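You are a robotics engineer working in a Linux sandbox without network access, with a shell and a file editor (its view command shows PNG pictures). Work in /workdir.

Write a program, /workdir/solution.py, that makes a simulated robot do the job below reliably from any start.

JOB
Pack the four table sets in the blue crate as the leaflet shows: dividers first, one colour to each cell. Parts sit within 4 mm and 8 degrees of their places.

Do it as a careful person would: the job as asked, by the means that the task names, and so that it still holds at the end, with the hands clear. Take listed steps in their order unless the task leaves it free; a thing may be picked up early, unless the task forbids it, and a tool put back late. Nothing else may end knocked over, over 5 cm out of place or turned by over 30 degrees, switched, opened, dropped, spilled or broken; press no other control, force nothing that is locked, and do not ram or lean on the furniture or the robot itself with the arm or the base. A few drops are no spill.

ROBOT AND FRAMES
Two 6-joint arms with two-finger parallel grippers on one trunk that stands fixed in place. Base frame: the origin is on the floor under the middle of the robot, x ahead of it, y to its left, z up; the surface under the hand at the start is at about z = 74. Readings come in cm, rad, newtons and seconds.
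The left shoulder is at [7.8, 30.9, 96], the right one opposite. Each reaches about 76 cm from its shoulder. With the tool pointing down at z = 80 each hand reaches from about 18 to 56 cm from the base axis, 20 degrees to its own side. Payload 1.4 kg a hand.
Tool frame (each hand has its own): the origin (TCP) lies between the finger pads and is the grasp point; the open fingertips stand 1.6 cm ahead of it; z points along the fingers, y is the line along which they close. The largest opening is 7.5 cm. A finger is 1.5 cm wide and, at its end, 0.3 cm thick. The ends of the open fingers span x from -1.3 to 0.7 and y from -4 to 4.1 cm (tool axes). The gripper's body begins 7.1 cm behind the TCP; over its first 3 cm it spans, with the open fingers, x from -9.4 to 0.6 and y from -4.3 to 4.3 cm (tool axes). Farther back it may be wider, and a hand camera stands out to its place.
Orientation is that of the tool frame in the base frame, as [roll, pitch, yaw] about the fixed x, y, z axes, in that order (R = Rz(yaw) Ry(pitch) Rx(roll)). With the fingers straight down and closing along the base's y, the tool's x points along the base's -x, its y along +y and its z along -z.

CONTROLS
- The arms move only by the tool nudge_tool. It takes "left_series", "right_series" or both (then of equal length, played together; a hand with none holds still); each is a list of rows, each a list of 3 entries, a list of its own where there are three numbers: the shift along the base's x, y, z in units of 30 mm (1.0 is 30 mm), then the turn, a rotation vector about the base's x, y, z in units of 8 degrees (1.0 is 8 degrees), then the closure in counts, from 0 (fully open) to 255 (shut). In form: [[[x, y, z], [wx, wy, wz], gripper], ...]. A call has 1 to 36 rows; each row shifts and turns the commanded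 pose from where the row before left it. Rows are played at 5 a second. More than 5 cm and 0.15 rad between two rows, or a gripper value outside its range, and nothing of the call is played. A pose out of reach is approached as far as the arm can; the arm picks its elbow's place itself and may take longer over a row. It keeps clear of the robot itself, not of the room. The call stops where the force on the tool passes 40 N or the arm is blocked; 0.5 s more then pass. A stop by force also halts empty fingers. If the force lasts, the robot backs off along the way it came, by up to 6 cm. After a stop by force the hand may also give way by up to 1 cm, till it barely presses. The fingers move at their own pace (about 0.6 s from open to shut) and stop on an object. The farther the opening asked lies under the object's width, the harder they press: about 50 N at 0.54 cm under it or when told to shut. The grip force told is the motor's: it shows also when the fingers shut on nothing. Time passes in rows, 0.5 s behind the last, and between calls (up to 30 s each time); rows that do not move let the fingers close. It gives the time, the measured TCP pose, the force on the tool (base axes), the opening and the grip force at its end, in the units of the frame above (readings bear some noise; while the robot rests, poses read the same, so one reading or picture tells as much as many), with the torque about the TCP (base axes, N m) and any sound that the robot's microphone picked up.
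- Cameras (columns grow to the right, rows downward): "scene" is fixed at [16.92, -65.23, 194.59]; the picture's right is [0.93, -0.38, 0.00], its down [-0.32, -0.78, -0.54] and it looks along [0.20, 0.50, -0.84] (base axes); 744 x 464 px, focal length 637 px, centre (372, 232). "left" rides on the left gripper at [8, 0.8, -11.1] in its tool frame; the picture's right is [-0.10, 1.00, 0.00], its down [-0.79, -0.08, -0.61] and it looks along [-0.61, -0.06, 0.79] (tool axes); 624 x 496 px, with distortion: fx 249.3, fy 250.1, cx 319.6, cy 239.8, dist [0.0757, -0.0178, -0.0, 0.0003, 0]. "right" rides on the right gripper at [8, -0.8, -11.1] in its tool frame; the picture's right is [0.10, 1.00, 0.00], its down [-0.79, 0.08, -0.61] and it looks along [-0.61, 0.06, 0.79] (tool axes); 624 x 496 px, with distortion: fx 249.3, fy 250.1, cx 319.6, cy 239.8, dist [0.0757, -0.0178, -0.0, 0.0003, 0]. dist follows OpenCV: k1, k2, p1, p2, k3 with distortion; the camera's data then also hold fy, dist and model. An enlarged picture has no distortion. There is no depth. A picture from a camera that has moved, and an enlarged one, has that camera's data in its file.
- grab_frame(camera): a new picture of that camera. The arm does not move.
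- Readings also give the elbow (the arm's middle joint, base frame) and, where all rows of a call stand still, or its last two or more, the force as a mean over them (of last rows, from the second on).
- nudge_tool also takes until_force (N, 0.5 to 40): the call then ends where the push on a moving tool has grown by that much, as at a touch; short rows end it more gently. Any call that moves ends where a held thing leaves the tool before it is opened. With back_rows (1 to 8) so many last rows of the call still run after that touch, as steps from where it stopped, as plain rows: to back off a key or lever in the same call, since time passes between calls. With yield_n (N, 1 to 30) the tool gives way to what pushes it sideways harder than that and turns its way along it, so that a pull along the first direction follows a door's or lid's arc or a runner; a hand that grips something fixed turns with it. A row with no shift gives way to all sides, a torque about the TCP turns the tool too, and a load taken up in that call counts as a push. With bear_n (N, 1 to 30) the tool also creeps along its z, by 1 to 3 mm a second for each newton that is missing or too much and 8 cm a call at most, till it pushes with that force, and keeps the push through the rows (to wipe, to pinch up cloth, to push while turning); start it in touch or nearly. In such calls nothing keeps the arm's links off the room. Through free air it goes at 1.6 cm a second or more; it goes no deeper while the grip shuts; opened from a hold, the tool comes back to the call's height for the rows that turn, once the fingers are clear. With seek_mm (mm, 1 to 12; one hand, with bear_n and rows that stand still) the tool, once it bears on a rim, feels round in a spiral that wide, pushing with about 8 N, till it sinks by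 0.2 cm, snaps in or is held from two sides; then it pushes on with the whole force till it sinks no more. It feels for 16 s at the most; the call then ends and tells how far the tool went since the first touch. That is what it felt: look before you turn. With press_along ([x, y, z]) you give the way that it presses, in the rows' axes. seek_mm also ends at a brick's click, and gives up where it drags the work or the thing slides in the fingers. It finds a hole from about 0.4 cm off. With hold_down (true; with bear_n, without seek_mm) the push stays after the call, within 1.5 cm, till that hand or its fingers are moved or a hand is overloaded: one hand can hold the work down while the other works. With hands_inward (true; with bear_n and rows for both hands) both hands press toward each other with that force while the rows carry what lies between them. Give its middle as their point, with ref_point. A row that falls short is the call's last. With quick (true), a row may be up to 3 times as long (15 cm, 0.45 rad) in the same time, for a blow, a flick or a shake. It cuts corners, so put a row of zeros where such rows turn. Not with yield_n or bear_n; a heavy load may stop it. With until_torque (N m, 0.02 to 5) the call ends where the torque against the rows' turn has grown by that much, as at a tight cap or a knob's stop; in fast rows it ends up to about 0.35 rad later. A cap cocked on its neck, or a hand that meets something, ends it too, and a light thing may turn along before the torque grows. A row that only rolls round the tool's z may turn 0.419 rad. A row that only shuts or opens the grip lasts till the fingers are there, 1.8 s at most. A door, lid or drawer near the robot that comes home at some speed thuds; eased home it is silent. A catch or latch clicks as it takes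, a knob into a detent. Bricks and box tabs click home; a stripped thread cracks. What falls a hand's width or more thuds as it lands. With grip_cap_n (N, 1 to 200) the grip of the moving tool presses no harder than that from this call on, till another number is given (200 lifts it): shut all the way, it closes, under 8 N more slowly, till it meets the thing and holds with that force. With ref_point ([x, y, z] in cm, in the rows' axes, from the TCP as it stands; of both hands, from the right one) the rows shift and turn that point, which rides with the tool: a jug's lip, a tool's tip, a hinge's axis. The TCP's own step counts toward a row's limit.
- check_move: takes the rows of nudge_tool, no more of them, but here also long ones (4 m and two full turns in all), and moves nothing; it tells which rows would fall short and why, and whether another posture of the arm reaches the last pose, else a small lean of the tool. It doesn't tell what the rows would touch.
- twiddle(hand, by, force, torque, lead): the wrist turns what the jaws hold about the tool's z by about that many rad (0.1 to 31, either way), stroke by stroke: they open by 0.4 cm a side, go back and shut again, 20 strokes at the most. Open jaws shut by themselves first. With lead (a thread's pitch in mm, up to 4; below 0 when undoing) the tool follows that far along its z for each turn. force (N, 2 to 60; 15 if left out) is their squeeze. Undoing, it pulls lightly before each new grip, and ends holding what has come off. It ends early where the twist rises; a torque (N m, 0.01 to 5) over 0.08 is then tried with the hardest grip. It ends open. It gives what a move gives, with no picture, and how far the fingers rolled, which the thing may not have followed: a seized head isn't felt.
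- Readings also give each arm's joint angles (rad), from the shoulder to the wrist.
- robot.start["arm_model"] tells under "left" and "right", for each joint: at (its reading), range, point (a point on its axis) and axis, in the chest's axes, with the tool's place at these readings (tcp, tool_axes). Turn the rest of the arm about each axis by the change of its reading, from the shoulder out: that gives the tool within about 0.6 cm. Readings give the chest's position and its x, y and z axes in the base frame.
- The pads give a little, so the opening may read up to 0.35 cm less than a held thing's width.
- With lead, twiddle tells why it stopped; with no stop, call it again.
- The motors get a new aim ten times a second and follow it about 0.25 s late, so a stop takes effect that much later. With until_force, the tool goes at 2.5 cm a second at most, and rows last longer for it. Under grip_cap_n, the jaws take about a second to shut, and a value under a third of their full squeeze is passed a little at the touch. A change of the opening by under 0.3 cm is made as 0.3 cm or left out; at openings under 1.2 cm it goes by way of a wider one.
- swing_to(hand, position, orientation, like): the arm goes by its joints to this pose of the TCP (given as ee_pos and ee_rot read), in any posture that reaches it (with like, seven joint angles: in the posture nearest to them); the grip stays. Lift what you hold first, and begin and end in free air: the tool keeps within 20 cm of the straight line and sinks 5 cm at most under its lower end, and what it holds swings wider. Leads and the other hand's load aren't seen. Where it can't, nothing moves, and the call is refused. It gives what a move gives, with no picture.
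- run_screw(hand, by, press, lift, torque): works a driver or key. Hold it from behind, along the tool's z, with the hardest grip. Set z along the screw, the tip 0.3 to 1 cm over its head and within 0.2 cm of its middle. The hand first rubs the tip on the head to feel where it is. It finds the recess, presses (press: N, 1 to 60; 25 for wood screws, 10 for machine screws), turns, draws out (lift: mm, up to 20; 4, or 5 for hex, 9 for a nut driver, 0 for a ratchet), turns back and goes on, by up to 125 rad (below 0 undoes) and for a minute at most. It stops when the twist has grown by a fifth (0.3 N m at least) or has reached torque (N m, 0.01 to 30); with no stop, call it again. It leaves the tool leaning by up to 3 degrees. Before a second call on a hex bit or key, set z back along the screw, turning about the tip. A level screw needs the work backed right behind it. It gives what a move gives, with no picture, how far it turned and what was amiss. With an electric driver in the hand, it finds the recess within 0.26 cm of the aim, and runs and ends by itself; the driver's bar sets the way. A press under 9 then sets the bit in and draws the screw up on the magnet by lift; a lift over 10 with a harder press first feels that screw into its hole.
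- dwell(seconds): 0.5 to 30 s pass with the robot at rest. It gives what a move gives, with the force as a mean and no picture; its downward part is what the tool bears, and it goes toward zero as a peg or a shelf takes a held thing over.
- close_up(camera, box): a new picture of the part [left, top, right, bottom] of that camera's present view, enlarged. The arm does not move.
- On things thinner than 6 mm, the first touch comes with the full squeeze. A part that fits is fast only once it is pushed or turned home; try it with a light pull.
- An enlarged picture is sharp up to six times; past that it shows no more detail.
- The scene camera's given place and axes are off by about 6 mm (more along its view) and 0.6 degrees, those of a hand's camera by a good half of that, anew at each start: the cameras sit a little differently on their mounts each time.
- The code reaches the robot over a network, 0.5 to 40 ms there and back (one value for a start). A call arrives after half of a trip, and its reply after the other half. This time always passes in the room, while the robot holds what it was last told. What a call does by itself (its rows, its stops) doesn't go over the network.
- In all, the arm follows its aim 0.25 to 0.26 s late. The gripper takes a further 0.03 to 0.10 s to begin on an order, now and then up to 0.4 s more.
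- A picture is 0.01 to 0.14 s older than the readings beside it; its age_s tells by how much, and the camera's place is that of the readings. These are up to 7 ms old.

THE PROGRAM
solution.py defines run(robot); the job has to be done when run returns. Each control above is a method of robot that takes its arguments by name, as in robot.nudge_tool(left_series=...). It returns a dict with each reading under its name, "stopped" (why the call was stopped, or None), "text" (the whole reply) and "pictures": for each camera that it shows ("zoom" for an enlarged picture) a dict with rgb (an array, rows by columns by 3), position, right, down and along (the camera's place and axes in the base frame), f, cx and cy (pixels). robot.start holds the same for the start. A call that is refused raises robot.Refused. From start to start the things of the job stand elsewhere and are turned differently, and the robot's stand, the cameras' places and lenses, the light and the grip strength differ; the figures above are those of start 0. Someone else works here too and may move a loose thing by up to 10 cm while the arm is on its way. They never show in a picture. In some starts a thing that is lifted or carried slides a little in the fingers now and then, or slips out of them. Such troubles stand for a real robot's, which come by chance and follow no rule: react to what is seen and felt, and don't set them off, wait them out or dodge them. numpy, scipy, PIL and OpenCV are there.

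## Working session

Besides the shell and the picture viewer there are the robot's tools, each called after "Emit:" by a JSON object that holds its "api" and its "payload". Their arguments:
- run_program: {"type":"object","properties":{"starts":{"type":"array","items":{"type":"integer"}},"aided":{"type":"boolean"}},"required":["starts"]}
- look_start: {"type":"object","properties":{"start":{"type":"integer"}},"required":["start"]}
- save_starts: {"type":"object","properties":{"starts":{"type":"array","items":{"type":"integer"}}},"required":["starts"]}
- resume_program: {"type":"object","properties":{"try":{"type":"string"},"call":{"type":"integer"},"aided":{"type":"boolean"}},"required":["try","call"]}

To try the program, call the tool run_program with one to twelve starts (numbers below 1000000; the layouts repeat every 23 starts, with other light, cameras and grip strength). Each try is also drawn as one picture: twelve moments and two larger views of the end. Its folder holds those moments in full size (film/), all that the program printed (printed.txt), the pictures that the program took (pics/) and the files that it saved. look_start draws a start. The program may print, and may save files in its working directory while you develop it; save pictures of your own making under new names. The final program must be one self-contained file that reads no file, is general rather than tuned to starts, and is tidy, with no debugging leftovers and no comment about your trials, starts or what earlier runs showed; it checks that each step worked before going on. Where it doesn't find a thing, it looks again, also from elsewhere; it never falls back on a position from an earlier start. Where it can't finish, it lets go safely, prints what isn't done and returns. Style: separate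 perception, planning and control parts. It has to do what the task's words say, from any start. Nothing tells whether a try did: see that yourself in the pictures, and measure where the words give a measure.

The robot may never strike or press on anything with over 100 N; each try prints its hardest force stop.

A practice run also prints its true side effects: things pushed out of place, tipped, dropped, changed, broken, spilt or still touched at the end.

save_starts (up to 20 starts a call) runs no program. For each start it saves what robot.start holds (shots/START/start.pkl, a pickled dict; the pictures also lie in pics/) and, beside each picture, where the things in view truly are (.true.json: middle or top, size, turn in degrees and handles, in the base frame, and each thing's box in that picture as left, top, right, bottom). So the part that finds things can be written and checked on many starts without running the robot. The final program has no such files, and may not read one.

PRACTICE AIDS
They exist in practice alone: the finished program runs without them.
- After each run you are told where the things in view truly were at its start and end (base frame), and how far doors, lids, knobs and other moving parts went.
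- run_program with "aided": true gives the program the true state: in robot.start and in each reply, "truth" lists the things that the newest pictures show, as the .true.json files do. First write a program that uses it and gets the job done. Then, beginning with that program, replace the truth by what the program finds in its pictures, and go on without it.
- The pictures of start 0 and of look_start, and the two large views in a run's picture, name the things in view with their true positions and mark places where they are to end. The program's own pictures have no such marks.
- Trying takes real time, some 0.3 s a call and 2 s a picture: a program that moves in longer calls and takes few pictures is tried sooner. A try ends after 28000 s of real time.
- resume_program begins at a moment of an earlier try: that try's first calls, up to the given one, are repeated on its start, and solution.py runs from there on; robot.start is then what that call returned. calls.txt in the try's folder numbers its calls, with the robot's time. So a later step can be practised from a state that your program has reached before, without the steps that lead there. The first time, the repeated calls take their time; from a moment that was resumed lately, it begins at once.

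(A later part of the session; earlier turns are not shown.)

```bash
cd /workdir; cat src/e_planning.py
```

```text
# ======================================================================================================
# PLANNING
# ======================================================================================================

LIFT, CRUISING_Z = 6.5, TABLE_Z + 17.5
CLIP_PLAY = 10 * DEG
CUP_CREEP = 0.06  # how far a cup shifts along the pads as it touches down and is let go
FINGERS_DOWN = turn('y', math.pi)
FINGER_APEX, FINGER_WEDGE = np.array([FINGER_FRONT, 0, 2.73]), 41.4 * DEG

# ------------------------------------------------------------------------------------------------------
# The leaflet: where each part belongs, in the crate's axes
# ------------------------------------------------------------------------------------------------------

ALLOWED_DISTANCE, ALLOWED_ANGLE = 0.4, 8 * DEG
ORDER = 'divider', 'dish', 'bowl', 'cup', 'spoon'
CELL_COLOURS = {(1, 1): 'green', (1, -1): 'white', (-1, 1): 'white', (-1, -1): 'green'}
FOOT_HEIGHTS = {'dish': Crate.FLOOR, 'bowl': Crate.FLOOR + 0.5, 'cup': Crate.FLOOR + 1.3}


class Place(Frame):
    def __init__(self, crate, kind, colour, local):
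        super().__init__(local, crate)
        self.kind, self.colour, self.attempts = kind, colour, 0


def leaflet_steps(crate):
    """The places to be filled, step by step."""
    steps = [[Place(crate, 'divider', 'yellow', shift(z=Crate.FLOOR) @ turn('z', 90 * DEG))],
             [Place(crate, 'divider', 'red', shift(z=Crate.FLOOR))]]
    for kind, height in FOOT_HEIGHTS.items():
        steps.append([Place(crate, kind, colour, shift(x * Crate.CELL, y * Crate.CELL, height))
                      for (x, y), colour in CELL_COLOURS.items()])
    steps.append([Place(crate, 'spoon', colour,
                        shift(x * Crate.POCKET, y * Crate.POCKET, Crate.FLOOR) @ turn('z', math.atan2(y, x)))
                  for (x, y), colour in CELL_COLOURS.items()])
    return steps


def symmetries(thing):
    """The turns about its z that leave a thing looking the same."""
    count = 24 if thing.round else 2 if thing.kind == 'divider' else 1
    return [turn('z', 2 * math.pi * k / count) for k in range(count)]


def stack_at(world, place):
    """The vessels that stand at a place, from the top down."""
    return [vessel for kind in reversed(FOOT_HEIGHTS) for vessel in world.of_kind(kind)
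            if not vessel.holder and ground_distance(vessel, place) < 3]


def stagger(world, thing, place):
    """How far the vessel that is to carry a thing in a place stands off it sideways, in the place's axes."""
    return next((apply(inverse(place.pose), vessel.pose[:3, 3]) * (1, 1, 0) for vessel in stack_at(world, place)
                 if ORDER.index(vessel.kind) < ORDER.index(thing.kind)), np.zeros(3))


def misfit(thing, pose):
    """How far a thing is off a pose, as a share of what the job allows."""
    offset = inverse(pose) @ thing.pose
    distance = np.linalg.norm(apply(offset, thing.shape.middle) - thing.shape.middle)
    angle = min(np.linalg.norm(rotation_vector(offset @ spin)) for spin in symmetries(thing))
    return max(distance / ALLOWED_DISTANCE, (tilt_of(offset) if thing.round else angle) / ALLOWED_ANGLE)


# ------------------------------------------------------------------------------------------------------
# Grasps
# ------------------------------------------------------------------------------------------------------

# The tool's pose in a part's axes as the fingers close and once they have squared the part; from how far they come;
# the gap that they come and leave with; how much less than the best the grasp is liked for taking the part and for
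# setting it down; how the part stands in its place when it is let go; from which of its sides the fingers come; and
# whether their tips touch what it lies on.
Grasp = namedtuple('Grasp', 'closing holding standoff entry_gap exit_gap take_cost set_cost release side flat',
                   defaults=[np.eye(4), Z, False])
FLIPS = np.eye(4), turn('z', math.pi)


def degrees(*values):
    return np.array(values) * DEG


def pinch(depth, tilt):
    """The tool reaching down over an edge that runs along x, tilted along the edge toward its camera."""
    apex_depth = depth + 1.33 * math.cos(tilt - 24 * DEG)
    sideways = apex_depth * (math.tan(tilt) + math.tan(tilt - FINGER_WEDGE)) / 2
    return shift(sideways, 0, -apex_depth) @ FINGERS_DOWN @ turn('y', -tilt) @ shift(*-FINGER_APEX)


def tilt_cost(tilt):
    return ((tilt - 8 * DEG) / (30 * DEG)) ** 2


def flat_grasps(middles, across, normal, width, tilts):
    """Grasps from edge to edge by the very fingertips, for a part that lies flat."""
    for middle, side, flip, tilt in itertools.product(middles, (normal, -normal), FLIPS, tilts):
        face = shift(*middle)
        face[:3, :3] = np.column_stack([np.cross(across, side), across, side])
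        pose = face @ shift(z=-0.5) @ flip @ FINGERS_DOWN @ turn('y', -tilt) @ shift(z=-1.5)
        yield Grasp(pose, pose, 4, width + 1.7, width + 1.7, 2, 40, side=-pose[:3, 2], flat=True)


def divider_grasps():
    """Pinches of the top edge. Where the arm can't stand upright, the fingers close on the strip at a lean."""
    for offset, tilt, lean in itertools.product((2.5, -2.5, -5, -7.5, -10), degrees(8, 22, 35, 45),
                                                degrees(*np.arange(-25, 26, 2.5))):
        depth = 1.9 if abs(lean) < 12 * DEG else 1.4
        closing = (shift(offset, 0, 4.2 - depth) @ turn('x', lean) @ shift(0, depth * math.sin(lean) / 2, depth)
                   @ pinch(depth, tilt))
        yield Grasp(closing, shift(offset, 0, 4.2) @ pinch(depth, tilt), 4, 2.2 + abs(lean), 1.8,
                    tilt_cost(tilt) / 3 + (offset / 15) ** 2 + (lean / (6 * DEG)) ** 2,
                    1.5 * tilt_cost(tilt) + (offset / 7) ** 2)
    yield from flat_grasps([(x, 0, 2.1) for x in (-4, 4, -8, 8)], Z, Y, 4.2, degrees(4, 20))


def spoon_grasps():
    """Pinches of the head, between its hollow and its back or from edge to edge, and of the handle clear of it."""
    for tilt, flip in itertools.product(degrees(-25, -10, 5, 20, 33, 43, 52, 62, 70), FLIPS):
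        reach, cant = flip @ FINGERS_DOWN @ turn('y', -tilt), (0.9 + 1.7 * math.cos(tilt)) * DEG
        pose = shift(0.39, 0, 10.2) @ turn('y', cant) @ turn('z', 90 * DEG) @ reach @ shift(0.9, 0, 0.9)
        yield Grasp(pose, pose, 6.5, 4.0, 3.6, 0, tilt_cost(tilt))
        pose = shift(-0.1, 0, 10.2) @ reach @ shift(0.7, 0, 0)
        yield Grasp(pose, pose, 5.5, 6.8, 6.4, 1.8, tilt_cost(tilt))
    for grasp in flat_grasps([6.1 * Z, 5.0 * Z, 2.5 * Z], Y, X, 1.1, degrees(-32, -26, 5, 23, 29)):
        x, _, z = apply(grasp.closing, FINGERS[1].cloud).T
        if (abs(x[z > 8.8]) > 0.4).all():
            yield grasp


def cup_grasps(shape):
    """Grasps across the rim. With the most slanted ones, a cup that lies on its side can be stood up."""
    for tilt in degrees(0, 12, 24, 35, 44, 50, 55, 58, 61):
        pose = shift(z=shape.rim_z) @ pinch(1.3, tilt)
        yield Grasp(pose, pose, 4, FULL_GAP, 6.8, tilt_cost(tilt) / 2, tilt_cost(tilt) ** 2, shift(-CUP_CREEP))
    for tilt in degrees(-100, -80, -62, -54, -47, 44, 51, 65, 85, 105, 120):
        pose = shift(z=shape.rim_z - 0.3) @ FINGERS_DOWN @ turn('y', -tilt) @ shift(0.7, 0, 0)
        yield Grasp(pose, pose, 4, FULL_GAP, 6.8, 2, 12, side=-pose[:3, 2])


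def wall_grasps(shape, flare, depth, raises):
    """Pinches of a flared wall. The fingers may need their side of the vessel raised to have room in a cell."""
    rim, foot = shift(0, shape.rim_radius, shape.rim_z), shift(y=-shape.wall[0, 0])
    for tilt, flip, upright, raised in itertools.product(degrees(5, 20, 32), FLIPS, (0, 0.4, 0.8), raises):
        closing, holding = (rim @ turn('x', -share * flare) @ flip @ pinch(depth, tilt) for share in (1 - upright, 1))
        yield Grasp(closing, holding, 4, 1.9, 2.3 if raised else 1.5, upright + upright ** 2,
                    tilt_cost(tilt) + (raised - raises[0]) / (10 * DEG), foot @ turn('x', raised) @ inverse(foot))


GRASPS = {'divider': list(divider_grasps()), 'spoon': list(spoon_grasps()), 'cup': list(cup_grasps(SHAPES['cup'])),
          'bowl': list(wall_grasps(SHAPES['bowl'], 14 * DEG, 1.7, degrees(0))),
          'dish': list(wall_grasps(SHAPES['dish'], 33 * DEG, 1.1, degrees(15, 22)))}


# ------------------------------------------------------------------------------------------------------
# Free space
# ------------------------------------------------------------------------------------------------------

class Obstacles:
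    """Points to keep clear of, above the table."""

    def __init__(self, bodies, clouds=()):
        self.points = np.concatenate([apply(pose, shape.cloud) for pose, shape in bodies] + list(clouds))
        self.tree = KDTree(self.points)

    def clearance(self, bodies, limit=2.0, floor=TRAY_Z):
        """The least distance of (pose, shape) pairs from everything, up to a limit."""
        for pose, shape in bodies:
            limit = min(limit, (shape.corners @ pose[2, :3]).min() + pose[2, 3] - floor)
            near = self.tree.query_ball_point(apply(pose, shape.middle), shape.radius + max(limit, 0))
            if near and limit > 0:
                points = apply(inverse(pose), self.points[near])
                limit = min(solid.distance(points, limit) for solid in shape.solids)
        return limit

    def arm_clearance(self, hand, q, gap, load=None, limit=2.0):
        """The clearance of an arm, also from its own base, and of the thing that it holds."""
        bodies = hand.bodies(q, gap)
        if load is not None:
            bodies.insert(0, (bodies[2][0] @ load.local, load.shape))
        corners = np.concatenate([apply(pose, shape.corners) for pose, shape in bodies[:-3]]) - arm_base(hand.name)
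        return self.clearance(bodies, min(limit, np.hypot(corners[:, 0], corners[:, 1]).min() - 10))


def surroundings_of(world, ignored=(), arms=()):
    """The things, the robot's shelf, the leaflet that leans back behind the crate, and some arms as they stand."""
    clouds = [box(np.arange(SHELF[0][1], 12, -1), np.arange(*SHELF[1]), np.linspace(*SHELF[2], 5))]
    if world.crate in world.things:
        y, z = np.meshgrid(np.arange(-24, 24.1), np.arange(36.0))
        foot = world.crate.pose[0, 3] + Crate.HALF + 1
        foot = min(foot + 4, max([foot] + [apply(thing.pose, thing.shape.corners)[:, 0].max()
                                           for thing in world.things if not thing.holder]))
        clouds.append(np.stack([foot + 0.3 * z, world.crate.pose[1, 3] + y, TABLE_Z + z], axis=2).reshape(-1, 3))
    return Obstacles([(thing.pose, thing.shape) for thing in world.things if thing not in ignored]
                     + [body for hand in arms for body in hand.bodies(hand.reading, hand.gap)], clouds)


def plan_path(hand, surroundings, goal, gap, load=None):
    """Joint readings that lead to a goal, arching up and drawing in no more than it takes to keep clear."""
    start = hand.reading
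    shares = np.linspace(0, 1, 3 + int(max(abs(goal - start) * (50, 45, 35, 25, 18, 16)) / 1.5))
    wanted = 0.9 * min(surroundings.arm_clearance(hand, q, gap, load) for q in (start, goal))
    wanted = wanted + (1.8 - wanted) * ramp(np.minimum(shares, 1 - shares) * len(shares), 1, 5)
    arch = np.sin(ramp(np.minimum(shares, 1 - shares), 0, 0.25) * math.pi / 2)
    best = -math.inf, None
    for rise, fold in ((0, 0), (0.06, 0), (0.12, 0), (0.2, 0), (0.08, 0.3), (0.12, -0.3), (0.2, 0.3), (0.35, 0),
                       (0.35, -0.3), (0.35, 0.4), (0.2, 0.7), (0.5, 0.7)):
        detour = np.array([0, -rise - fold / 2, fold, rise - fold / 2, 0, 0])
        path = within_limits(start + shares[:, None] * (goal - start) + arch[:, None] * detour)
        spare = 0.0
        for q, distance in zip(path[1:-1], wanted[1:-1]):
            spare = min(spare, surroundings.arm_clearance(hand, q, gap, load) - distance)
            if spare <= best[0]:
                break
        if spare > best[0]:
            best = spare, path
        if spare >= 0:
            break
    return best[1]


# ------------------------------------------------------------------------------------------------------
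# Routes: from where a part is to where it belongs
# ------------------------------------------------------------------------------------------------------

# A grasp as one hand applies it, with the tool's pose in the room. Without a pose, the hand just keeps the part.
Hold = namedtuple('Hold', 'cost hand grasp tool', defaults=[None] * 3)
# The holds with which a part is taken and then set down at a stop. With different hands, it is handed over.
Route = namedtuple('Route', 'cost take put stop', defaults=[None] * 3)
# A handover: the pose of the giver's tool in the room, that of the taker's on the part, and the taker's next hold.
Meeting = namedtuple('Meeting', 'giving taking put')
NO_HOLD, NO_ROUTE = Hold(math.inf), Route(math.inf)
REGRIP_COST = 2.0
MEETING_POSES = {kind: [shift(37, rise, CRUISING_Z + rise) @ turn('z', yaw) @ turn(axis, lean) for rise in (0, 4)
                        for yaw in degrees(*range(0, 360, 18)) for lean in degrees(0, -20, 20, -45, 45, -70, 70)]
                 for kind, axis in (('divider', 'x'), ('spoon', 'y'))}


def unoccupied(frames, things, distance):
    taken = [thing.middle[:2] for thing in things if not thing.holder]
    return [frame for frame in frames if all(math.dist(spot, frame.pose[:2, 3]) > distance for spot in taken)]


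def by_cost(options):
    return sorted((option for option in options if option[0] < math.inf), key=lambda option: option[0])


def way_out(tool, grasp=None):
    """The direction in which fingers leave: as near to their grasp's side, or to straight up, as their pads allow."""
    return tool[:3, :3] @ unit((grasp.side @ grasp.closing[:3, :3] if grasp else tool[2, :3]) * (1, 0, 1))


def way_up(thing, tool):
    """The direction in which a part is drawn from its place."""
    return way_out(tool) if thing.kind == 'divider' and thing.upright else Z


def eased(thing, tool):
    """Where a tool goes before it draws a part out. A divider that leans too far jams in its clips, so the hand
    first swings upright about its wrist, and the tray slides along a little."""
    lean = math.asin(tool[2, 1]) if thing.kind == 'divider' and thing.upright else 0.0
    swing = (lean - np.clip(lean, -CLIP_PLAY, CLIP_PLAY)) * unit(np.cross(Z, tool[:3, 1]))
    wrist = shift(*(tool @ TOOL_TO_WRIST)[:3, 3])
    swung = wrist @ from_twist([0, 0, 0, *swing]) @ inverse(wrist) @ tool
    return moved(swung, (tool - swung)[2, 3] * Z)


def beds(thing, spots):
    """The ways of laying a fallen part on some spots."""
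    for spot, attitude in itertools.product(sorted(spots, key=lambda spot: spot.pose[0, 3]), ATTITUDES[thing.kind]):
        if ground_distance(spot, thing) < 35 and tilt_of(attitude) > 60 * DEG:
            x, y, _ = apply(attitude, thing.shape.middle)
            lying = shift(-x, -y, -apply(attitude, thing.shape.corners)[:, 2].min()) @ attitude
            yield from (Frame(spot.local @ turn('z', yaw) @ lying, spot.parent) for yaw in degrees(*range(0, 360, 45)))


def landing(world, thing):
    """The nearest pose of the tool at which a held thing just touches down on a free patch, or None."""
    hand, surroundings = thing.holder, surroundings_of(world, [thing], [world.other(thing.holder)])
    drop = TRAY_Z - min(apply(pose, shape.corners)[:, 2].min()
                        for pose, shape in hand.head(hand.pose, FULL_GAP) + [(thing.pose, thing.shape)])
    for x, y in sorted(itertools.product(range(-39, 40, 3), repeat=2), key=np.linalg.norm):
        tool = moved(hand.pose, (x, y, drop))
        if posture_cost(hand, tool, [LIFT * Z]) < math.inf and all(
                surroundings.arm_clearance(hand, hand.reading_for(moved(tool, rise * Z)), FULL_GAP, thing) > 0.5
                for rise in (1, 3, 5)):
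            return tool
    return None


def posture_cost(hand, tool, approaches):
    """How awkward a tool pose and the ways to it are; infinite if impossible.

    A straight arm can't be aimed well. At the far end of a way, a joint may just meet its limit."""
    room, elbow = 1.0, math.pi
    for approach in (0 * Z, *approaches):
        q = hand.reading_for(moved(tool, approach))
        if joint_room(q) < 0.07 - 0.01 * np.linalg.norm(approach):
            return math.inf
        room, elbow = min(room, joint_room(q)), min(elbow, q[2])
    return 1.5 * ramp(room, 0.38, 0.11) ** 2 + 3 * ramp(room, 0.11, 0) + 8.5 * ramp(elbow, 0.95, 0.4) ** 2


class Router:
    """Plans how one thing gets from where it is to a goal."""

    def __init__(self, world, thing):
        self.hands, self.thing, self.spins = list(world.hands.values()), thing, symmetries(thing)
        self.surroundings, self.mishaps = surroundings_of(world, [thing]), world.mishaps
        self.grasps = sorted(GRASPS[thing.kind], key=lambda grasp: grasp.take_cost + grasp.set_cost)
        self.fallen, self.holds = not thing.upright or bool(thing.holder and thing.grasp.flat), {}

    def best_route(self, goal, rests=(), spots=()):
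        """The first leg toward a goal. A part that has fallen awkwardly is first laid down anew on a free spot."""
        best = self.route_from(self.thing, goal, rests)
        for bed in beds(self.thing, spots) if self.fallen else ():
            if best.cost > 12:
                first = self.direct(self.thing, bed, 0, Route(min(best.cost, 50) - 3 * REGRIP_COST))
                cost = first.cost + self.route_from(bed, goal, rests).cost if first.take else math.inf
                if cost + REGRIP_COST < best.cost:
                    best = first._replace(cost=cost)
        return best

    def route_from(self, start, goal, rests):
        """The route to a goal, or to one of some rests if it pays to get a new grasp there."""
        best = self.direct(start, goal)
        if self.thing.kind == 'divider' or (self.thing.kind == 'spoon' and self.fallen):
            best = self.from_hand_to_hand(start, goal, best)
        for rest in rests if best.cost > 2 * REGRIP_COST else ():
            limit = min(best.cost, 50) - REGRIP_COST
            first = self.direct(start, rest, 0.1, Route(limit))
            second = self.direct(rest, goal, 1.0, Route(limit - first.cost))
            if second.take:
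                best = first._replace(cost=first.cost + second.cost + REGRIP_COST)
        return best

    def to_any(self, spots):
        """The easiest route to one of some spots."""
        return functools.reduce(lambda best, spot: self.direct(self.thing, spot, 0.1, best), spots, NO_ROUTE)

    def direct(self, start, goal, care=1.0, best=NO_ROUTE):
        """The best route with one grasp, if it beats the best so far; care tells how much accuracy matters."""
        for grasp, hand in itertools.product(self.grasps, self.hands):
            if grasp.take_cost + care * grasp.set_cost < best.cost:
                take = self.taking(hand, grasp, start)
                if take.cost + care * grasp.set_cost < best.cost:
                    put = self.setting(hand, grasp, goal, care)
                    if take.cost + put.cost < best.cost:
                        best = Route(take.cost + put.cost, take, put, goal)
        return best

    def from_hand_to_hand(self, start, goal, best):
        """The best route with a handover, if it beats the best so far."""
        for giver, taker in itertools.permutations(self.hands):
            takes = by_cost(self.taking(giver, grasp, start) for grasp in self.grasps
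                            if grasp.take_cost + REGRIP_COST < best.cost)
            puts = self.receivable(taker, goal) if takes else []
            for take in takes:
                meeting = self.meeting(giver, take.grasp,
                                       [put for put in puts if take.cost + put.cost + REGRIP_COST < best.cost])
                if meeting:
                    best = Route(take.cost + meeting.put.cost + REGRIP_COST, take, meeting.put, goal)
        return best

    def is_held(self, hand, grasp):
        return hand is self.thing.holder and grasp is self.thing.grasp

    def taking(self, hand, grasp, start):
        if start is self.thing and start.holder:
            return Hold(grasp.take_cost, hand, grasp, hand.pose) if self.is_held(hand, grasp) else NO_HOLD
        return self.hold_at(start, hand, grasp, True, grasp.take_cost)

    def setting(self, hand, grasp, goal, care=1.0):
        return self.hold_at(goal, hand, grasp, False, care * grasp.set_cost)

    def hold_at(self, frame, hand, grasp, taking, grasp_cost):
        key = frame, hand, id(grasp), taking
        if key not in self.holds:
            pose = frame.slack_pose if frame is self.thing else frame.pose
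            grip, gap = (grasp.closing, grasp.entry_gap) if taking else (grasp.release @ grasp.holding, grasp.exit_gap)
            self.holds[key] = self.best_hold(hand, grasp, [pose @ spin @ grip for spin in self.spins], gap)
        return self.holds[key]._replace(cost=self.holds[key].cost + grasp_cost)

    def best_hold(self, hand, grasp, tools, gap):
        """The best of several tool poses, by posture and by clearance."""
        best, clear = NO_HOLD, self.surroundings.clearance
        ways = [(LIFT * way_up(self.thing, tool), grasp.standoff * way_out(tool, grasp)) for tool in tools]
        for cost, tool in by_cost((posture_cost(hand, tool, way), tool) for tool, way in zip(tools, ways)):
            if cost >= best.cost:
                break
            bodies = hand.bodies(hand.reading_for(tool), gap)
            floor = TABLE_Z - 1.5 if grasp.flat else TRAY_Z
            clearance = min(clear(bodies[:2], 1.0, floor), clear(bodies[2:]) / 2 - 0.15)
            repeats = sum(np.linalg.norm(twist_between(tool, mishap) * (1, 1, 1, 4, 4, 4)) < 2
                          for mishap in self.mishaps)
            cost += 3 * ramp(clearance, 0.8, 0.0) ** 2 + 2 * repeats
            if clearance > 0.02 and cost < best.cost:
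                best = Hold(cost, hand, grasp, tool)
        return best

    def receivable(self, taker, goal):
        """The holds that suit a thing which the other hand holds fast. A fallen divider may be handed on again."""
        grasps = [grasp for grasp in self.grasps if not grasp.flat and np.allclose(grasp.closing, grasp.holding)]
        interim = grasps if self.thing.kind == 'divider' and self.fallen else []
        return by_cost([self.setting(taker, grasp, goal) for grasp in grasps]
                       + [Hold(10 + grasp.set_cost, taker, grasp) for grasp in interim])

    def meeting(self, giver, grasp, puts):
        """The handover from a giver's grasp for the first of some holds that allows one."""
        holding = inverse(self.thing.local) if self.is_held(giver, grasp) else grasp.holding
        given = Obstacles(giver.head(holding, grasp.exit_gap))
        for put, spin in itertools.product(puts, self.spins):
            taking = spin @ put.grasp.holding
            if given.clearance(put.hand.head(taking, put.grasp.entry_gap), 4.0, -math.inf) < 3.5:
                continue
            grips = (giver, grasp, holding), (put.hand, put.grasp, taking)
            for _, pose in by_cost((self.meeting_cost(pose, grips), pose) for pose in MEETING_POSES[self.thing.kind]):
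                one, other = (hand.bodies(hand.reading_for(pose @ grip), 2.0) for hand, _, grip in grips)
                if min(Obstacles(one).clearance(other, 4.0), self.surroundings.clearance(one + other, 4.0)) > 3:
                    return Meeting(pose @ holding, taking, put)
        return None

    @staticmethod
    def meeting_cost(pose, grips):
        cost = 0.3 * tilt_of(pose) + 0.1 * (pose[2, 3] - CRUISING_Z)
        for hand, grasp, grip in grips:
            if cost < math.inf:
                cost += posture_cost(hand, pose @ grip, [LIFT * way_out(pose @ grip, grasp)])
        return cost


Errand = namedtuple('Errand', 'thing place route')


def share_out(world, things, places, rests, spots):
    """Shares like things out among their places. One that is at a place already stays there."""
    costs, errands = np.zeros((len(things), len(places))), {}
    for (i, thing), (j, place) in itertools.product(enumerate(things), enumerate(places)):
        errands[i, j] = Errand(thing, place, Router(world, thing).best_route(place, rests, spots))
        costs[i, j] = min(30, errands[i, j].route.cost) - 20 * (ground_distance(thing, place) < 4)
    return [errands[pair] for pair in zip(*linear_sum_assignment(costs))]


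def most_urgent(errands):
    """The errand for a thing held, fallen or misplaced, or else the hardest whose place no other needs as a rest."""
    def urgency(errand):
        needed = any(ground_distance(other.route.stop, errand.place) < 4 for other in errands if other is not errand)
        astray = errand.thing.in_crate or not errand.thing.upright
        return bool(errand.thing.holder), astray, not needed, -errand.place.attempts, errand.route.cost

    return max(errands, key=urgency, default=None)


# ------------------------------------------------------------------------------------------------------
# Postures to look from
# ------------------------------------------------------------------------------------------------------

# The line of sight that passes clear of the fingers, as the z axis of a frame on the tool.
SIGHT = shift(8.0, 0, -11.1) @ turn('y', -14 * DEG)


def folded(outward):
    return np.array([-outward * DEG, -0.25, 1.95, 0.95, math.pi / 2, 0])


# The cameras that scan the table while nothing on it is known, with how far the left and the right arm turn outward.
LOOKOUTS = (('scene', 60, 60), ('scene', 10, 85), ('scene', 85, 10), ('left', -20, 20), ('left', 0, 20),
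            ('left', -45, 20), ('right', 25, -40), ('left', 25, 20), ('right', 20, -10))


@functools.cache
def high_postures(name):
    """A stock of postures high above the table, each with the frame of its line of sight."""
    postures = RANDOM.uniform((-1.3, -0.5, 0.7, 0.3, 0.5, -1.8), (1.1, 0.9, 2.3, 1.33, 2.65, 1.8), (25000, 6))
    tools = np.array([tool_at(name, q) for q in postures])
    high = tools[:, 2, 3] > CRUISING_Z
    return postures[high], tools[high] @ SIGHT


def sight_postures(hand, target, distances, aside):
    """Readings at which a hand's camera has a target at most an angle aside, each with the camera's place."""
    postures, eyes = high_postures(hand.name)
    seen = np.einsum('nji,nj->ni', eyes[:, :3, :3], target - eyes[:, :3, 3])
    facing = (abs(unit(seen)[:, :2]) < np.sin([5 * DEG, aside])).all(axis=1)
    facing &= (distances[0] < seen[:, 2]) & (seen[:, 2] < distances[1])
    return [(q - hand.excess(q), eye[:3, 3]) for q, eye in zip(postures[facing], eyes[facing])]


def viewpoint(hand, surroundings, target, used):
    """A posture from which a hand's camera sees a target: steeply, and unlike the used ones."""
    def cost(option):
        q, eye = option
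        novelty = min([np.linalg.norm((q - other) * (1.5, 1, 1, 1, 1, 0.5)) for other in used] + [1.0])
        return (0.4 / (novelty + 0.01) - 2.5 * unit(eye - target)[2] + ramp(np.linalg.norm(eye - target), 42, 58)
                + 0.1 * np.linalg.norm(q - hand.reading))

    options = sorted(sight_postures(hand, target, (29, 58), 14 * DEG), key=cost)
    return next((q for q, _ in options if surroundings.arm_clearance(hand, q, FULL_GAP, limit=4) > 3.5), None)


def watching_posture(world, hand, worker, postures, target):
    """A posture from which a hand watches a target, clear of the other arm on its way through some postures.

    It should look across the worker's own line of sight, past the worker, and not block the scene camera's view."""
    way = [q for start, end in zip([worker.reading] + postures, postures) for q in np.linspace(start, end, 5)]
    busy = Obstacles([body for q in way for body in worker.bodies(q, FULL_GAP)[2:]])
    surroundings = surroundings_of(world)
    probes, across = target + np.vstack([0 * Z, 3.5 * circle(6)]), tool_at(worker.name, postures[-1])[:3, 1]

    def hidden(eye, arm, q):
        return behind(probes - eye, triangles_from(shift(*eye), arm.bodies(q, FULL_GAP)[2:]), 0).mean()

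    def view_cost(q, eye):
        sight = unit(eye - target)
        return (np.linalg.norm(eye - target) / 50 - sight[2] + ramp(abs(sight @ across), 0.45, 0)
                + 2 * hidden(eye, worker, postures[-1]) + 0.15 * np.linalg.norm(q - hand.reading)
                + 0.4 * (q is not hand.reading))

    options = sight_postures(hand, target, (36, 65), 25 * DEG)
    if (abs(unit(apply(inverse(hand.pose @ SIGHT), target)) - Z) < (0.2, 0.55, 0.2)).all():
        options.append((hand.reading, (hand.pose @ SIGHT)[:3, 3]))
    best = math.inf, folded(70)
    for cost, q in sorted(((view_cost(*option), option[0]) for option in options), key=lambda option: option[0]):
        if cost < best[0] and surroundings.arm_clearance(hand, q, FULL_GAP, limit=4) > 3:
            room = busy.clearance(hand.bodies(q, FULL_GAP), 13)
            cost += ramp(room, 13, 7) + 0.7 * hidden(world.cameras['scene'].pose[:3, 3], hand, q)
            if room > 7 and cost < best[0]:
                best = cost, q
    return best[1]
```

```bash
cd /workdir; cat src/d_world.py
```

```text
# ------------------------------------------------------------------------------------------------------
# Tracking: one Kalman filter over the things, the cameras' mounts and the arms' errors
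# ------------------------------------------------------------------------------------------------------

class Frame:
    """Something whose pose in its parent's axes is estimated. Without a parent it stands in the room."""

    def __init__(self, local=np.eye(4), parent=None):
        self.local, self.parent = local, parent

    @property
    def pose(self):
        return self.local if self.parent is None else self.parent.pose @ self.local

    @property
    def estimate(self):
        return self.local

    def assume(self, estimate):
        self.local = estimate

    def own_sensitivity(self):
        return np.eye(6)

    def correct(self, change):
        self.local = self.local @ from_twist(change)


class Thing(Frame):
    def __init__(self, kind, colour, shape=None):
        super().__init__()
        self.kind, self.colour = kind, colour
        self.shape = shape or SHAPES.get(kind) or DIVIDERS[colour]
        self.round = isinstance(self.shape, Vessel)
        self.painted = self.round and colour == 'white'
        self.grasp, self.conviction = None, math.inf

    @property
    def holder(self):
        return self.parent if isinstance(self.parent, Hand) else None

    @property
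    def in_crate(self):
        return isinstance(self.parent, Thing)

    @property
    def upright(self):
        return tilt_of(self.pose) < 12 * DEG

    @property
    def middle(self):
        return apply(self.pose, self.shape.middle)

    @property
    def slack_pose(self):
        """The pose in which to take it. A spoon must be plumb to leave its pocket, and level to leave the table."""
        pose = self.pose
        if self.kind != 'spoon' or self.holder:
            return pose
        if not self.upright:
            return pose @ turn('z', math.atan(pose[2, 1] / pose[2, 0]) if abs(pose[2, 0]) > 0.85 else 0)
        return plumb(pose, apply(pose, 1.5 * Z) - 1.5 * Z)

    def outline(self, eye):
        """The edges by which it is told. The rim of a held cup lies in the hand's shadow, and is not enough."""
        outline = self.shape.outline(eye)
        return joined([outline, self.shape.silhouette(eye)]) if self.kind == 'cup' and self.holder else outline

    @property
    def foreshortened(self):
        """A held spoon points away from the hand's camera, which can hardly tell how far down it hangs."""
        return self.kind == 'spoon' and bool(self.holder)

    def model_error(self, eye):
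        """How far a sighting from some place may be off."""
        depth = np.append(0.015 * self.foreshortened * (self.shape.middle - eye), 0 * Z)
        return Tracker.MODEL_ERROR + np.outer(depth, depth)

    def __str__(self):
        return f'{self.colour} {self.kind}'


class OpenJaws(Shape):
    """The open fingers, by which a hand's camera sees how it sits on its mount."""

    def __init__(self):
        super().__init__([solid.corners + sign * FULL_GAP / 2 * Y
                          for sign, finger in FINGERS.items() for solid in finger.solids])

    def outline(self, eye):
        outline = super().outline(eye)
        return part_of(outline, (outline.points[:, ::2] > -4.2).all(axis=1))


class Hand:
    """The true tool. Each joint is off its reading by an offset, its gearing, sag, play and a slow drift.

    The arm's footing, its parent, is off so that the TCP reads right in the middle posture."""
    USUAL = np.array([[0, 10, 0, 0, 0, 0], [0] * 6, [0, 1.2, 0, 5, 5, 0],
                      [-2.5, -1.3, -0.5, -0.5, -1, -1], [0] * 6]) / 1000
    DEVIATIONS = np.array([[10, 15, 15, 60, 30, 50], [5] * 6, [0, 2, 3, 8, 15, 0], [1] * 6, [2] * 6]) / 1000
    MIDDLE = np.array([0, 0.5, 1.6, 1.05, 1.57, 0])

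    def __init__(self, name):
        self.name, self.errors, self.local = name, None, None
        self.reading, self.play = self.MIDDLE, np.zeros(6)
        self.gap, self.grip_force, self.burden = FULL_GAP, 0.0, 0.0
        self.assume(self.USUAL)
        lean = turn('y', -1 * DEG)
        self.parent = Frame(moved(lean, (tool_at(name, self.MIDDLE) - lean @ self.local)[:3, 3]))

    @property
    def pose(self):
        return self.parent.local @ self.local

    @property
    def empty(self):
        """Whether the fingers are shut on nothing."""
        return self.gap < 0.08

    def causes(self, q):
        torques = gravity_torques(self.name, q) - (0, 9, 5, 0, 0, 0)
        return np.array([np.ones(6), q - self.MIDDLE, torques, self.play, np.ones(6)])

    def excess(self, q):
        """How far the true joints lie beyond their readings."""
        return (self.errors * self.causes(q)).sum(axis=0)

    @property
    def estimate(self):
        return self.errors

    def assume(self, estimate):
        self.errors = estimate
        self.local = tool_at(self.name, self.reading + self.excess(self.reading))

    def correct(self, change):
        self.assume(self.errors + change.reshape(self.errors.shape))

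    def own_sensitivity(self):
        return np.tile(tool_jacobian(self.name, self.reading), len(self.errors)) * self.causes(self.reading).ravel()

    def rates(self, point):
        """How a point that rides with the tool moves through the room for a turn of each joint."""
        return self.pose[:3, :3] @ adjoint(shift(*-point))[:3] @ tool_jacobian(self.name, self.reading)

    def reading_for(self, pose):
        """The joint readings at which the tool truly has a pose."""
        q = joints_for(self.name, inverse(self.parent.local) @ pose)
        return q - self.excess(q - self.errors[0])

    def head(self, tool, gap, fingers=FINGERS):
        """The two fingers, the palm and the camera for a pose of the tool, as (pose, shape) pairs."""
        return ([(tool @ shift(y=sign * gap / 2), shape) for sign, shape in fingers.items()]
                + [(tool, PALM), (tool, HAND_CAMERA[self.name])])

    def bodies(self, q, gap, fingers=FINGERS):
        """The arm's head and its three links at the readings q."""
        *links, tool = (self.parent.local @ frame for frame in link_frames(self.name, q + self.excess(q)))
        return self.head(tool, gap, fingers) + list(zip(links, ARM_LINKS))


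class Tracker:
    MODEL_ERROR = spread_of(0.025, 0.002)

    def __init__(self):
        self.blocks, self.covariance = {}, np.zeros((0, 0))

    def restart(self, frame, spread):
        """Forgets what was known of a frame's errors."""
        if frame not in self.blocks:
            self.blocks[frame] = slice(len(self.covariance), len(self.covariance) + len(spread))
            self.covariance = np.pad(self.covariance, (0, len(spread)))
        self.covariance[self.blocks[frame]] = self.covariance[:, self.blocks[frame]] = 0
        self.loosen(frame, spread)

    def loosen(self, frame, spread):
        self.covariance[self.blocks[frame], self.blocks[frame]] += spread

    def turn(self, frame, change):
        """Changes a frame's pose, and keeps what is known of its errors."""
        frame.local, block, matrix = frame.local @ change, self.blocks[frame], adjoint(inverse(change))
        self.covariance[block] = matrix @ self.covariance[block]
        self.covariance[:, block] = self.covariance[:, block] @ matrix.T

    def leave_behind(self, frame):
        """A frame that stays where another one is now, and takes over all that is known of that place."""
        place = Frame(frame.local, frame.parent)
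        self.blocks[place] = self.blocks.pop(frame)
        return place

    def save(self):
        return self.covariance.copy(), dict(self.blocks), [frame.estimate for frame in self.blocks]

    def restore(self, saved):
        self.covariance, self.blocks = saved[0].copy(), dict(saved[1])
        for frame, estimate in zip(self.blocks, saved[2]):
            frame.assume(estimate)

    def drift(self, hand, travel):
        """Lets a hand's drift wander as its joints travel."""
        kept = math.exp(-travel / 0.6)
        rows = np.arange(self.blocks[hand].stop - 6, self.blocks[hand].stop)
        self.covariance[rows] *= kept
        self.covariance[:, rows] *= kept
        self.covariance[rows, rows] += (1 - kept ** 2) * Hand.DEVIATIONS[-1] ** 2

    def sensitivity(self, frame):
        if frame.parent is None:
            matrix = np.zeros((6, len(self.covariance)))
        else:
            matrix = adjoint(inverse(frame.local)) @ self.sensitivity(frame.parent)
        matrix[:, self.blocks[frame]] += frame.own_sensitivity()
        return matrix

    def pin(self, frame, doubt):
        """Takes in that a frame's origin is where it is believed to be, give or take some doubt."""
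        matrix = self.sensitivity(frame)[:3]
        lever = self.covariance @ matrix.T
        self.covariance -= lever @ np.linalg.solve(matrix @ lever + doubt ** 2 * np.eye(3), lever.T)

    def relation(self, camera, thing):
        """A thing's pose in a camera's axes, its spread, and its sensitivity to the filter's state."""
        pose = inverse(camera.pose) @ thing.pose
        matrix = self.sensitivity(thing) - adjoint(inverse(pose)) @ self.sensitivity(camera)
        return pose, matrix @ self.covariance @ matrix.T + thing.model_error(inverse(pose)[:3, 3]), matrix

    def absorb(self, camera, thing, sighting):
        """Corrects all frames by a sighting; after a large correction, once more from there."""
        for _ in range(2):
            pose, spread, matrix = self.relation(camera, thing)
            damping = np.linalg.inv(np.eye(6) + sighting.information @ spread)
            lever = self.covariance @ matrix.T
            change = lever @ damping @ (sighting.information @ twist_between(pose, sighting.pose) + sighting.pull)
            for frame, block in self.blocks.items():
                frame.correct(change[block])
            if np.linalg.norm(matrix[:3] @ change) < 1.0:
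                break
        self.covariance -= lever @ damping @ sighting.information @ lever.T
        self.covariance = (self.covariance + self.covariance.T) / 2


Find = namedtuple('Find', 'support kind colour pose fallen')


class World:
    """What is known of the robot and of the things on the table."""
    GOOD, SURE, SURPRISE = 0.55, 0.82, 30

    def __init__(self, start):
        self.tracker, self.things, self.crate = Tracker(), [], Thing('crate', 'blue')
        self.mishaps = []
        self.hands = {name: Hand(name) for name in HANDS}
        for hand in self.hands.values():
            self.tracker.restart(hand.parent, spread_of(10.0, (0.005, 0.008, 0.001)))
            self.tracker.restart(hand, np.diag(Hand.DEVIATIONS.ravel() ** 2))
            self.tracker.pin(hand, 0.2)
        self.read(start)
        self.cameras = {}
        for name, picture in start['pictures'].items():
            pose, hand = shift(*picture['position']), self.hands.get(name)
            axes = np.column_stack([picture[axis] for axis in ('right', 'down', 'along')])
            pose[:3, :3] = Rotation.from_matrix(axes).as_matrix()
            self.cameras[name] = Frame(inverse(tool_at(name, hand.reading)) @ pose if hand else pose, hand)
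            self.tracker.restart(self.cameras[name], spread_of((0.35, 0.35, 0.6), 0.007) if hand
                                 else spread_of((0.7, 0.7, 1.3), 0.012))
        self.trays = Frame(), Frame()
        for carrier in (*self.trays, self.crate):
            self.tracker.restart(carrier, spread_of(0, 0))
        self.jaws = {name: Thing('jaws', 'dark', OpenJaws()) for name in HANDS}
        for name, jaws in self.jaws.items():
            jaws.parent = self.hands[name]
            self.tracker.restart(jaws, spread_of(0.04, 0.005))
        self.blank = self.tracker.save()

    def forget(self):
        """Forgets all that pictures have told."""
        self.things = []
        self.tracker.restore(self.blank)

    def read(self, reply, commands=None):
        """Takes in the readings of a reply; the joints' commands tell on which side of their play they lie."""
        for name, hand in self.hands.items():
            pose = shift(*reply[f'{name}_ee_pos'])
            pose[:3, :3] = Rotation.from_euler('xyz', reply[f'{name}_ee_rot']).as_matrix()
            reading = np.delete(np.array(reply[f'{name}_joint angles'], float), 2)
            weights = np.repeat([1 / 0.01, 1 / 0.001], 3)
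            rows = np.vstack([tool_jacobian(name, reading) * weights[:, None], np.eye(6) / 0.001])
            misfit = np.append(twist_between(tool_at(name, reading), pose) * weights, np.zeros(6))
            reading += np.linalg.lstsq(rows, misfit, rcond=None)[0]
            if commands:
                self.tracker.drift(hand, np.linalg.norm(reading - hand.reading))
                hand.play = np.clip((commands[hand] - reading) / (0.002, 0.01, 0.01, 0.008, 0.008, 0.008), -1, 1)
            hand.reading, hand.burden = reading, -reply[f'{name}_force'][2]
            hand.gap, hand.grip_force = reply[f'{name}_finger_gap'], reply[f'{name}_finger_force']
            hand.assume(hand.errors)

    def put(self, thing, pose, spread, parent=None):
        """Believes a thing to be at a pose in the room from now on, and to move with a parent."""
        thing.parent, thing.local = parent, pose if parent is None else inverse(parent.pose) @ pose
        self.tracker.restart(thing, spread)
        if thing not in self.things:
            self.things.append(thing)

    def carrier_at(self, point):
        """What a thing that rests at a point moves with: the crate, or the tray on that side of it."""
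        x, y, _ = apply(inverse(self.crate.pose), point)
        return self.crate if max(abs(x), abs(y)) < Crate.HALF else self.trays[int(y > 0)]

    def drag(self, carrier, point, vector, doubt):
        """Believes a tray or the crate to have been dragged at a point, by a vector give or take some doubt."""
        carrier.local = moved(carrier.local, vector)
        self.tracker.loosen(carrier, spread_of((doubt, doubt, 0), (0, 0, doubt / 20),
                                               inverse(carrier.local) @ shift(*point)))

    def unsettle(self):
        """Trusts what is known a little less, as is fitting after a surprise."""
        for hand in self.hands.values():
            self.tracker.loosen(hand, np.diag((Hand.DEVIATIONS.ravel() / 8) ** 2))
        for carrier, side in zip((*self.trays, self.crate), (-1, 1, 0)):
            self.drag(carrier, self.crate.middle + 32 * side * Y, 0 * Z, 0.3)

    def shake(self, point):
        """Doubts where the uncovered vessels stand that are near a point at which something has fallen."""
        vessels = [thing for thing in self.things if thing.round and not thing.holder]
        for thing in vessels:
            covered = any(ground_distance(other, thing) < 3 and other.middle[2] > thing.middle[2] for other in vessels)
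            if not covered and math.dist(thing.middle[:2], point[:2]) < 13:
< truncated lines 331-355 >
...riangles_from(pose, bodies + [(np.eye(4), TRUNK)]))

    def blockers(self, view, thing, pose):
        """The triangles that may hide a thing at a pose, both in a camera's axes."""
        middle, bodies = apply(pose, thing.shape.middle), []
        for other in self.things:
            centre = apply(inverse(view.pose) @ other.pose, other.shape.middle)
            nearest = middle * np.clip(centre @ middle / (middle @ middle), 0, 1)
            if other is not thing and np.linalg.norm(centre - nearest) < other.shape.radius + thing.shape.radius:
                bodies.append((other.pose, other.shape))
        return np.concatenate([view.robot, triangles_from(view.pose, bodies)])

    def see_jaws(self, view):
        """Corrects a hand camera's mount by the open fingers in its picture."""
        jaws = self.jaws[view.camera]
        expected, spread, _ = self.tracker.relation(self.cameras[view.camera], jaws)
        sighting = fit_outline(view, jaws, expected, spread, np.zeros((0, 3, 3)))
        if sighting and sighting.quality > self.GOOD:
            self.tracker.absorb(self.cameras[view.camera], jaws, sighting)
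            view.pose = self.cameras[view.camera].pose

    def fit(self, view, thing, expected, spread):
        """Fits a thing near a pose in the camera's axes. None if too little of it shows."""
        if not view.contains(apply(expected, thing.shape.cloud[::10])).any():
            return None
        blockers = self.blockers(view, thing, expected)
        sighting, starts = fit_outline(view, thing, expected, spread, blockers), []
        if sighting is None:
            return None
        if is_wide(spread) and (sighting.quality < self.SURE or thing is self.crate):
            search = ColourSearch(view, thing, expected[2, 3], view.mask_of(view.robot))
            starts += list(search.near(expected, spread)[:10 if thing is self.crate else 1])
        if thing.foreshortened and spread[2, 2] > 0.05:
            starts += [expected @ shift(z=-slide) for slide in (0.6, 1.2, 1.8)]
        others = [fit_outline(view, thing, expected, spread, blockers, start) for start in starts]
        return max([sighting, *filter(None, others)],
                   key=lambda fit: (fit.quality - 0.4) * fit.count - 0.1 * fit.surprise)

    def take_in(self, view, thing):
        """Corrects all estimates by a thing in a picture, if it shows there about where it is expected."""
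        view.pose = self.cameras[view.camera].pose
        expected, spread, _ = self.tracker.relation(self.cameras[view.camera], thing)
        sighting = self.fit(view, thing, expected, spread)
        needed = self.SURE if thing is self.crate and is_wide(spread / 3) else self.GOOD
        if sighting and sighting.quality > needed and sighting.surprise < self.SURPRISE:
            self.tracker.absorb(self.cameras[view.camera], thing, sighting)
            view.pose = self.cameras[view.camera].pose

    def agreement(self, views, thing):
        """How many points of a thing's outline lie on edges, and how many should show, as it is now believed to be."""
        matched = shown = 0
        for view in views:
            view.pose = self.cameras[view.camera].pose
            sighting = self.fit(view, thing, inverse(view.pose) @ thing.pose, 3 * Tracker.MODEL_ERROR)
            if sighting:
                matched += sighting.count * sighting.quality * ramp(sighting.surprise, 40, 10)
                shown += sighting.count
        return matched, shown

    def observe(self, views, thing):
        """Updates by a thing in pictures of one moment. It may have moved a little, if that fits better.

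        True if it was found, False if not, None if no picture shows its place."""
        if thing.holder:
            slack = held_spread(thing, thing.local)
            creep = slack / 100
        elif not thing.upright:
            slack, creep = loose_spread(thing.shape, 0.4), loose_spread(thing.shape, 0.04)
        else:
            spin, wobble = SPIN_DOUBT[thing.kind], np.array(TIP_DOUBT[thing.kind])
            rise, tip = (0.4, 0.08) if thing.in_crate else (0.05, wobble)
            slack = resting_spread(thing.pose, 0.5, spin, rise, tip)
            creep = resting_spread(thing.pose, 0.05, spin / 10, 0, wobble / 3)
        before, best = self.tracker.save(), (-math.inf,)
        needed = 0.64 if thing.kind == 'spoon' and thing.in_crate else self.GOOD
        for share, first in itertools.product((0, 1), range(len(views))):
            self.tracker.restore(before)
            self.tracker.loosen(thing, slack if share else creep)
            for view in views[first:] + views[:first]:
                self.take_in(view, thing)
            matched, shown = self.agreement(views, thing)
            score = matched - 0.4 * shown - share * (0.05 * shown + 5)
            if score > best[0]:
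                best = score, self.tracker.save(), matched > needed * shown if shown else None
            if matched >= (0.96 if thing.foreshortened else 0.85) * shown:
                break
        self.tracker.restore(best[1])
        return best[2]

    def miscoloured(self, views, thing):
        """Whether pictures show, in a thing's place, its like from a set of the other colour."""
        colours = []
        for view in views:
            pose = inverse(view.pose) @ thing.pose
            colours.extend(surface_colours(view, thing, pose, self.blockers(view, thing, pose)))
        if len(colours) < 30:
            return False
        green = colour_share(np.array(colours), 'green').mean()
        return green < 0.05 if thing.colour == 'green' else green > 0.3

    def candidates(self, view, thing):
        """Poses in the room at which a picture may show a thing standing, apart from the other known things."""
        known = [(other.pose, other.shape) for other in self.things if other not in (thing, self.crate)]
        hidden = view.mask_of(np.concatenate([view.robot, triangles_from(view.pose, known)]))
        search = ColourSearch(view, thing, 1.15 * (view.pose[2, 3] - TRAY_Z - 4), hidden)
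        spread = resting_spread(np.eye(4), 0.5, SPIN_DOUBT[thing.kind], 0.1, 0.02)
        for pose in search.standing(view.pose, TRAY_Z, STANDING_YAWS[thing.kind]):
            sighting = fit_outline(view, thing, pose, spread, self.blockers(view, thing, pose))
            if sighting and sighting.quality > self.GOOD:
                yield stood_at(TRAY_Z, view.pose @ sighting.pose, view.pose[:3, 3])

    def support(self, views, thing, pose, freedom, spread):
        """How well several pictures agree that a thing is near a pose, and the pose that they agree on.

        That one may differ from the given pose by freedom, and what each picture shows by spread."""
        information, pull, votes = np.linalg.inv(freedom), np.zeros(6), []
        for view in views:
            sighting = self.fit(view, thing, inverse(view.pose) @ pose, spread)
            if sighting is None:
                continue
            shown = sighting.count / len(thing.shape.outline(inverse(sighting.pose)[:3, 3]).points)
            colours = surface_colours(view, thing, sighting.pose, self.blockers(view, thing, sighting.pose))
            filled = colour_share(colours, thing.colour).mean() if len(colours) else 0.5
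            votes.append(shown * max(-0.3, min(sighting.quality - 0.015 * sighting.surprise, filled + 0.2) - 0.5))
            if votes[-1] > 0:
                weight = np.linalg.solve(np.eye(6) + sighting.information @ spread, sighting.information)
                information += weight
                pull += weight @ twist_between(pose, view.pose @ sighting.pose)
        return sum(votes) - 0.7 * max(votes + [0]), pose @ from_twist(np.linalg.solve(information, pull))

    def standing_finds(self, views, kind, colour):
        thing = Thing(kind, colour)
        for pose in apart(np.array([pose for view in views for pose in self.candidates(view, thing)]), 0.7, 20):
            support, pose = self.support(views, thing, pose, resting_spread(pose, 1.0, SPIN_DOUBT[kind]),
                                         resting_spread(pose, 0.35, SPIN_DOUBT[kind], 0.25, 0.025))
            yield Find(support, kind, colour, pose, False)

    def fallen_finds(self, views, kind, colour, centre):
        thing = Thing(kind, colour)
        for pose in LooseSearch(views, thing, self.things, centre).candidates(ATTITUDES[kind]):
            for size in (0.3, 0.15, 0.15):
                spread = loose_spread(thing.shape, size)
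                support, pose = self.support(views, thing, pose, 9 * spread, spread)
            yield Find(support - 0.15, kind, colour, pose, True)

    def discover(self, views, wanted, centre=None):
        """Adds missing parts that several pictures show standing on a tray, or else lying anyhow near a centre."""
        finds = []
        for kind, colour in self.missing(wanted):
            finds += self.standing_finds(views, kind, colour)
            if centre is not None:
                finds += self.fallen_finds(views, kind, colour, centre)
        for support, kind, colour, pose, fallen in sorted(finds, key=lambda find: -find.support):
            thing, clash = Thing(kind, colour), mistakable if fallen else overlap
            if (support > 0.2 and self.missing(wanted)[kind, colour] and math.dist(pose[:3, 3], self.crate.middle) < 68
                    and not any(clash(thing, pose, other) for other in self.things)):
                spread = (loose_spread(thing.shape, 0.25) if fallen
                          else resting_spread(pose, 0.4, SPIN_DOUBT[kind], 0.05, TIP_DOUBT[kind]))
                self.put(thing, pose, spread, self.carrier_at(pose[:3, 3]))
                thing.conviction = 2.0 if fallen and not thing.round else math.inf

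    def reconsider(self, view, thing):
        """Weighs whether a part that has fallen is really the other way round, if a picture can tell."""
        pose = inverse(view.pose) @ thing.pose
        across, along, _ = abs(unit(inverse(pose)[:3, 3] - thing.shape.middle))
        if thing.conviction > 40 or (across > 0.5 if thing.kind == 'spoon' else along < 0.5):
            return
        reversal, spread = REVERSALS[thing.kind], loose_spread(thing.shape, 0.1)
        sightings = [self.fit(view, thing, option, spread) for option in (pose, pose @ reversal)]
        if all(sightings):
            misses, reversed_misses = ((1 - sighting.quality) * sighting.count + sighting.surprise / 4
                                       for sighting in sightings)
            thing.conviction += reversed_misses - misses
        if thing.conviction < 0:
            thing.conviction = 2 - thing.conviction
            self.tracker.turn(thing, reversal)

    def crate_candidates(self, view):
        """Poses in the room at which a picture may show the crate, turned as little as can be from how it stood."""
        search = ColourSearch(view, self.crate, view.pose[2, 3] - TABLE_Z, view.mask_of(view.robot))
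        return [max((view.pose @ pose @ turn('z', quarter * 90 * DEG) for quarter in range(4)),
                    key=lambda turned: turned[:3, 0] @ self.crate.pose[:3, 0])
                for pose in search.standing(view.pose, TABLE_Z, STANDING_YAWS['crate'])]

    def discover_crate(self, view):
        """Finds the crate in a picture that shows most of it. True if that worked."""
        tip = 0.1 if view.camera in HANDS else 0.02
        for pose in self.crate_candidates(view):
            sighting = self.fit(view, self.crate, inverse(view.pose) @ pose, spread_of(2.5, (tip, tip, 0.07)))
            if sighting and sighting.quality > self.SURE and sighting.count > 125:
                pose = stood_at(TABLE_Z, view.pose @ sighting.pose, view.pose[:3, 3])
                self.put(self.crate, pose, resting_spread(pose, 5.0, 0.1, 0.05))
                self.tracker.absorb(self.cameras[view.camera], self.crate, sighting)
                return self.observe([view], self.crate)
        return False


STANDING_YAWS = {'crate': (-45 * DEG, 45 * DEG), 'divider': (65 * DEG, 115 * DEG), 'spoon': (-10 * DEG, 10 * DEG),
                 'dish': (0, 0), 'bowl': (0, 0), 'cup': (0, 0)}
# How a part that has fallen tends to lie, and the turns after which it looks nearly the same.
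ATTITUDES = {'divider': [turn('x', 90 * DEG)], 'spoon': [turn('y', 86 * DEG), turn('y', -90 * DEG)],
             **{kind: [turn('x', angle * DEG) for angle in (0, 15, side)]
                for kind, side in (('dish', 30), ('bowl', 50), ('cup', 86))}}
REVERSALS = {'divider': shift(z=4.2) @ turn('x', math.pi), 'spoon': turn('z', math.pi)}
SPIN_DOUBT = {'crate': 0.03, 'divider': 0.03, 'spoon': 0.1, 'dish': 0.002, 'bowl': 0.002, 'cup': 0.002}
# A spoon stands square on the width of its handle, and leans against its pocket only toward its back or its hollow.
TIP_DOUBT = {'crate': 0.001, 'divider': 0.03, 'spoon': (0.003, 0.05), 'dish': 0.003, 'bowl': 0.003, 'cup': 0.003}
# How a part that is let go settles off its aim: sideways, about the vertical, in height and in tilt.
SETTLING = {'divider': (0.04, 0.003, 0.02, 0.002), 'spoon': (0.06, 0.08, 0.02, (0.008, 0.03)),
            'dish': (0.2, 0, 0.02, 0.002), 'bowl': (0.2, 0, 0.03, 0.005), 'cup': (0.2, 0, 0.04, 0.015)}


def ground_distance(one, other):
    return np.linalg.norm((one.pose - other.pose)[:2, 3])


def is_wide(spread):
    """Whether a pose is so doubtful that an outline may settle on the wrong edges."""
    return np.trace(spread[:3, :3]) > 0.6


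def held_spread(thing, local):
    """How a thing may sit otherwise between the fingers. A flat one can only slide and turn along their pads."""
    side, twist = {'divider': (0.015, 0.002), 'spoon': (0.08, 0.03)}.get(thing.kind, (0.15, 0.08))
    return spread_of((0.4, side, 0.4), (twist, 0.08, min(twist, 0.04)), inverse(local) @ shift(z=0.7))


def triangles_from(camera, bodies):
    """The triangles of (pose, shape) pairs in a camera's axes."""
    return np.concatenate([np.zeros((0, 3, 3))]
                          + [apply(inverse(camera) @ pose, shape.triangles) for pose, shape in bodies])


def stood_at(height, pose, eye):
    """A seen pose, set upright and slid along its line of sight to a height."""
    ray = pose[:3, 3] - eye
    return plumb(pose, eye + ray * (height - eye[2]) / ray[2])


def mistakable(thing, pose, other):
    """Whether a thing at a pose would have much of its brim where another part has its own."""
    if other.kind not in BRIMS:
        return False
    distances, _ = KDTree(apply(other.pose, BRIMS[other.kind])).query(apply(pose, BRIMS[thing.kind]))
    return np.median(distances) < 0.9


def overlap(thing, pose, other):
    """Whether a thing at a pose would stand where another one is."""
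    def covers(shape, frame, point):
        return (abs(apply(inverse(frame), point)[:2]) < shape.corners[:, :2].max(axis=0) + 1.0).all()
    return covers(other.shape, other.pose, pose[:3, 3]) or covers(thing.shape, pose, other.pose[:3, 3])
```

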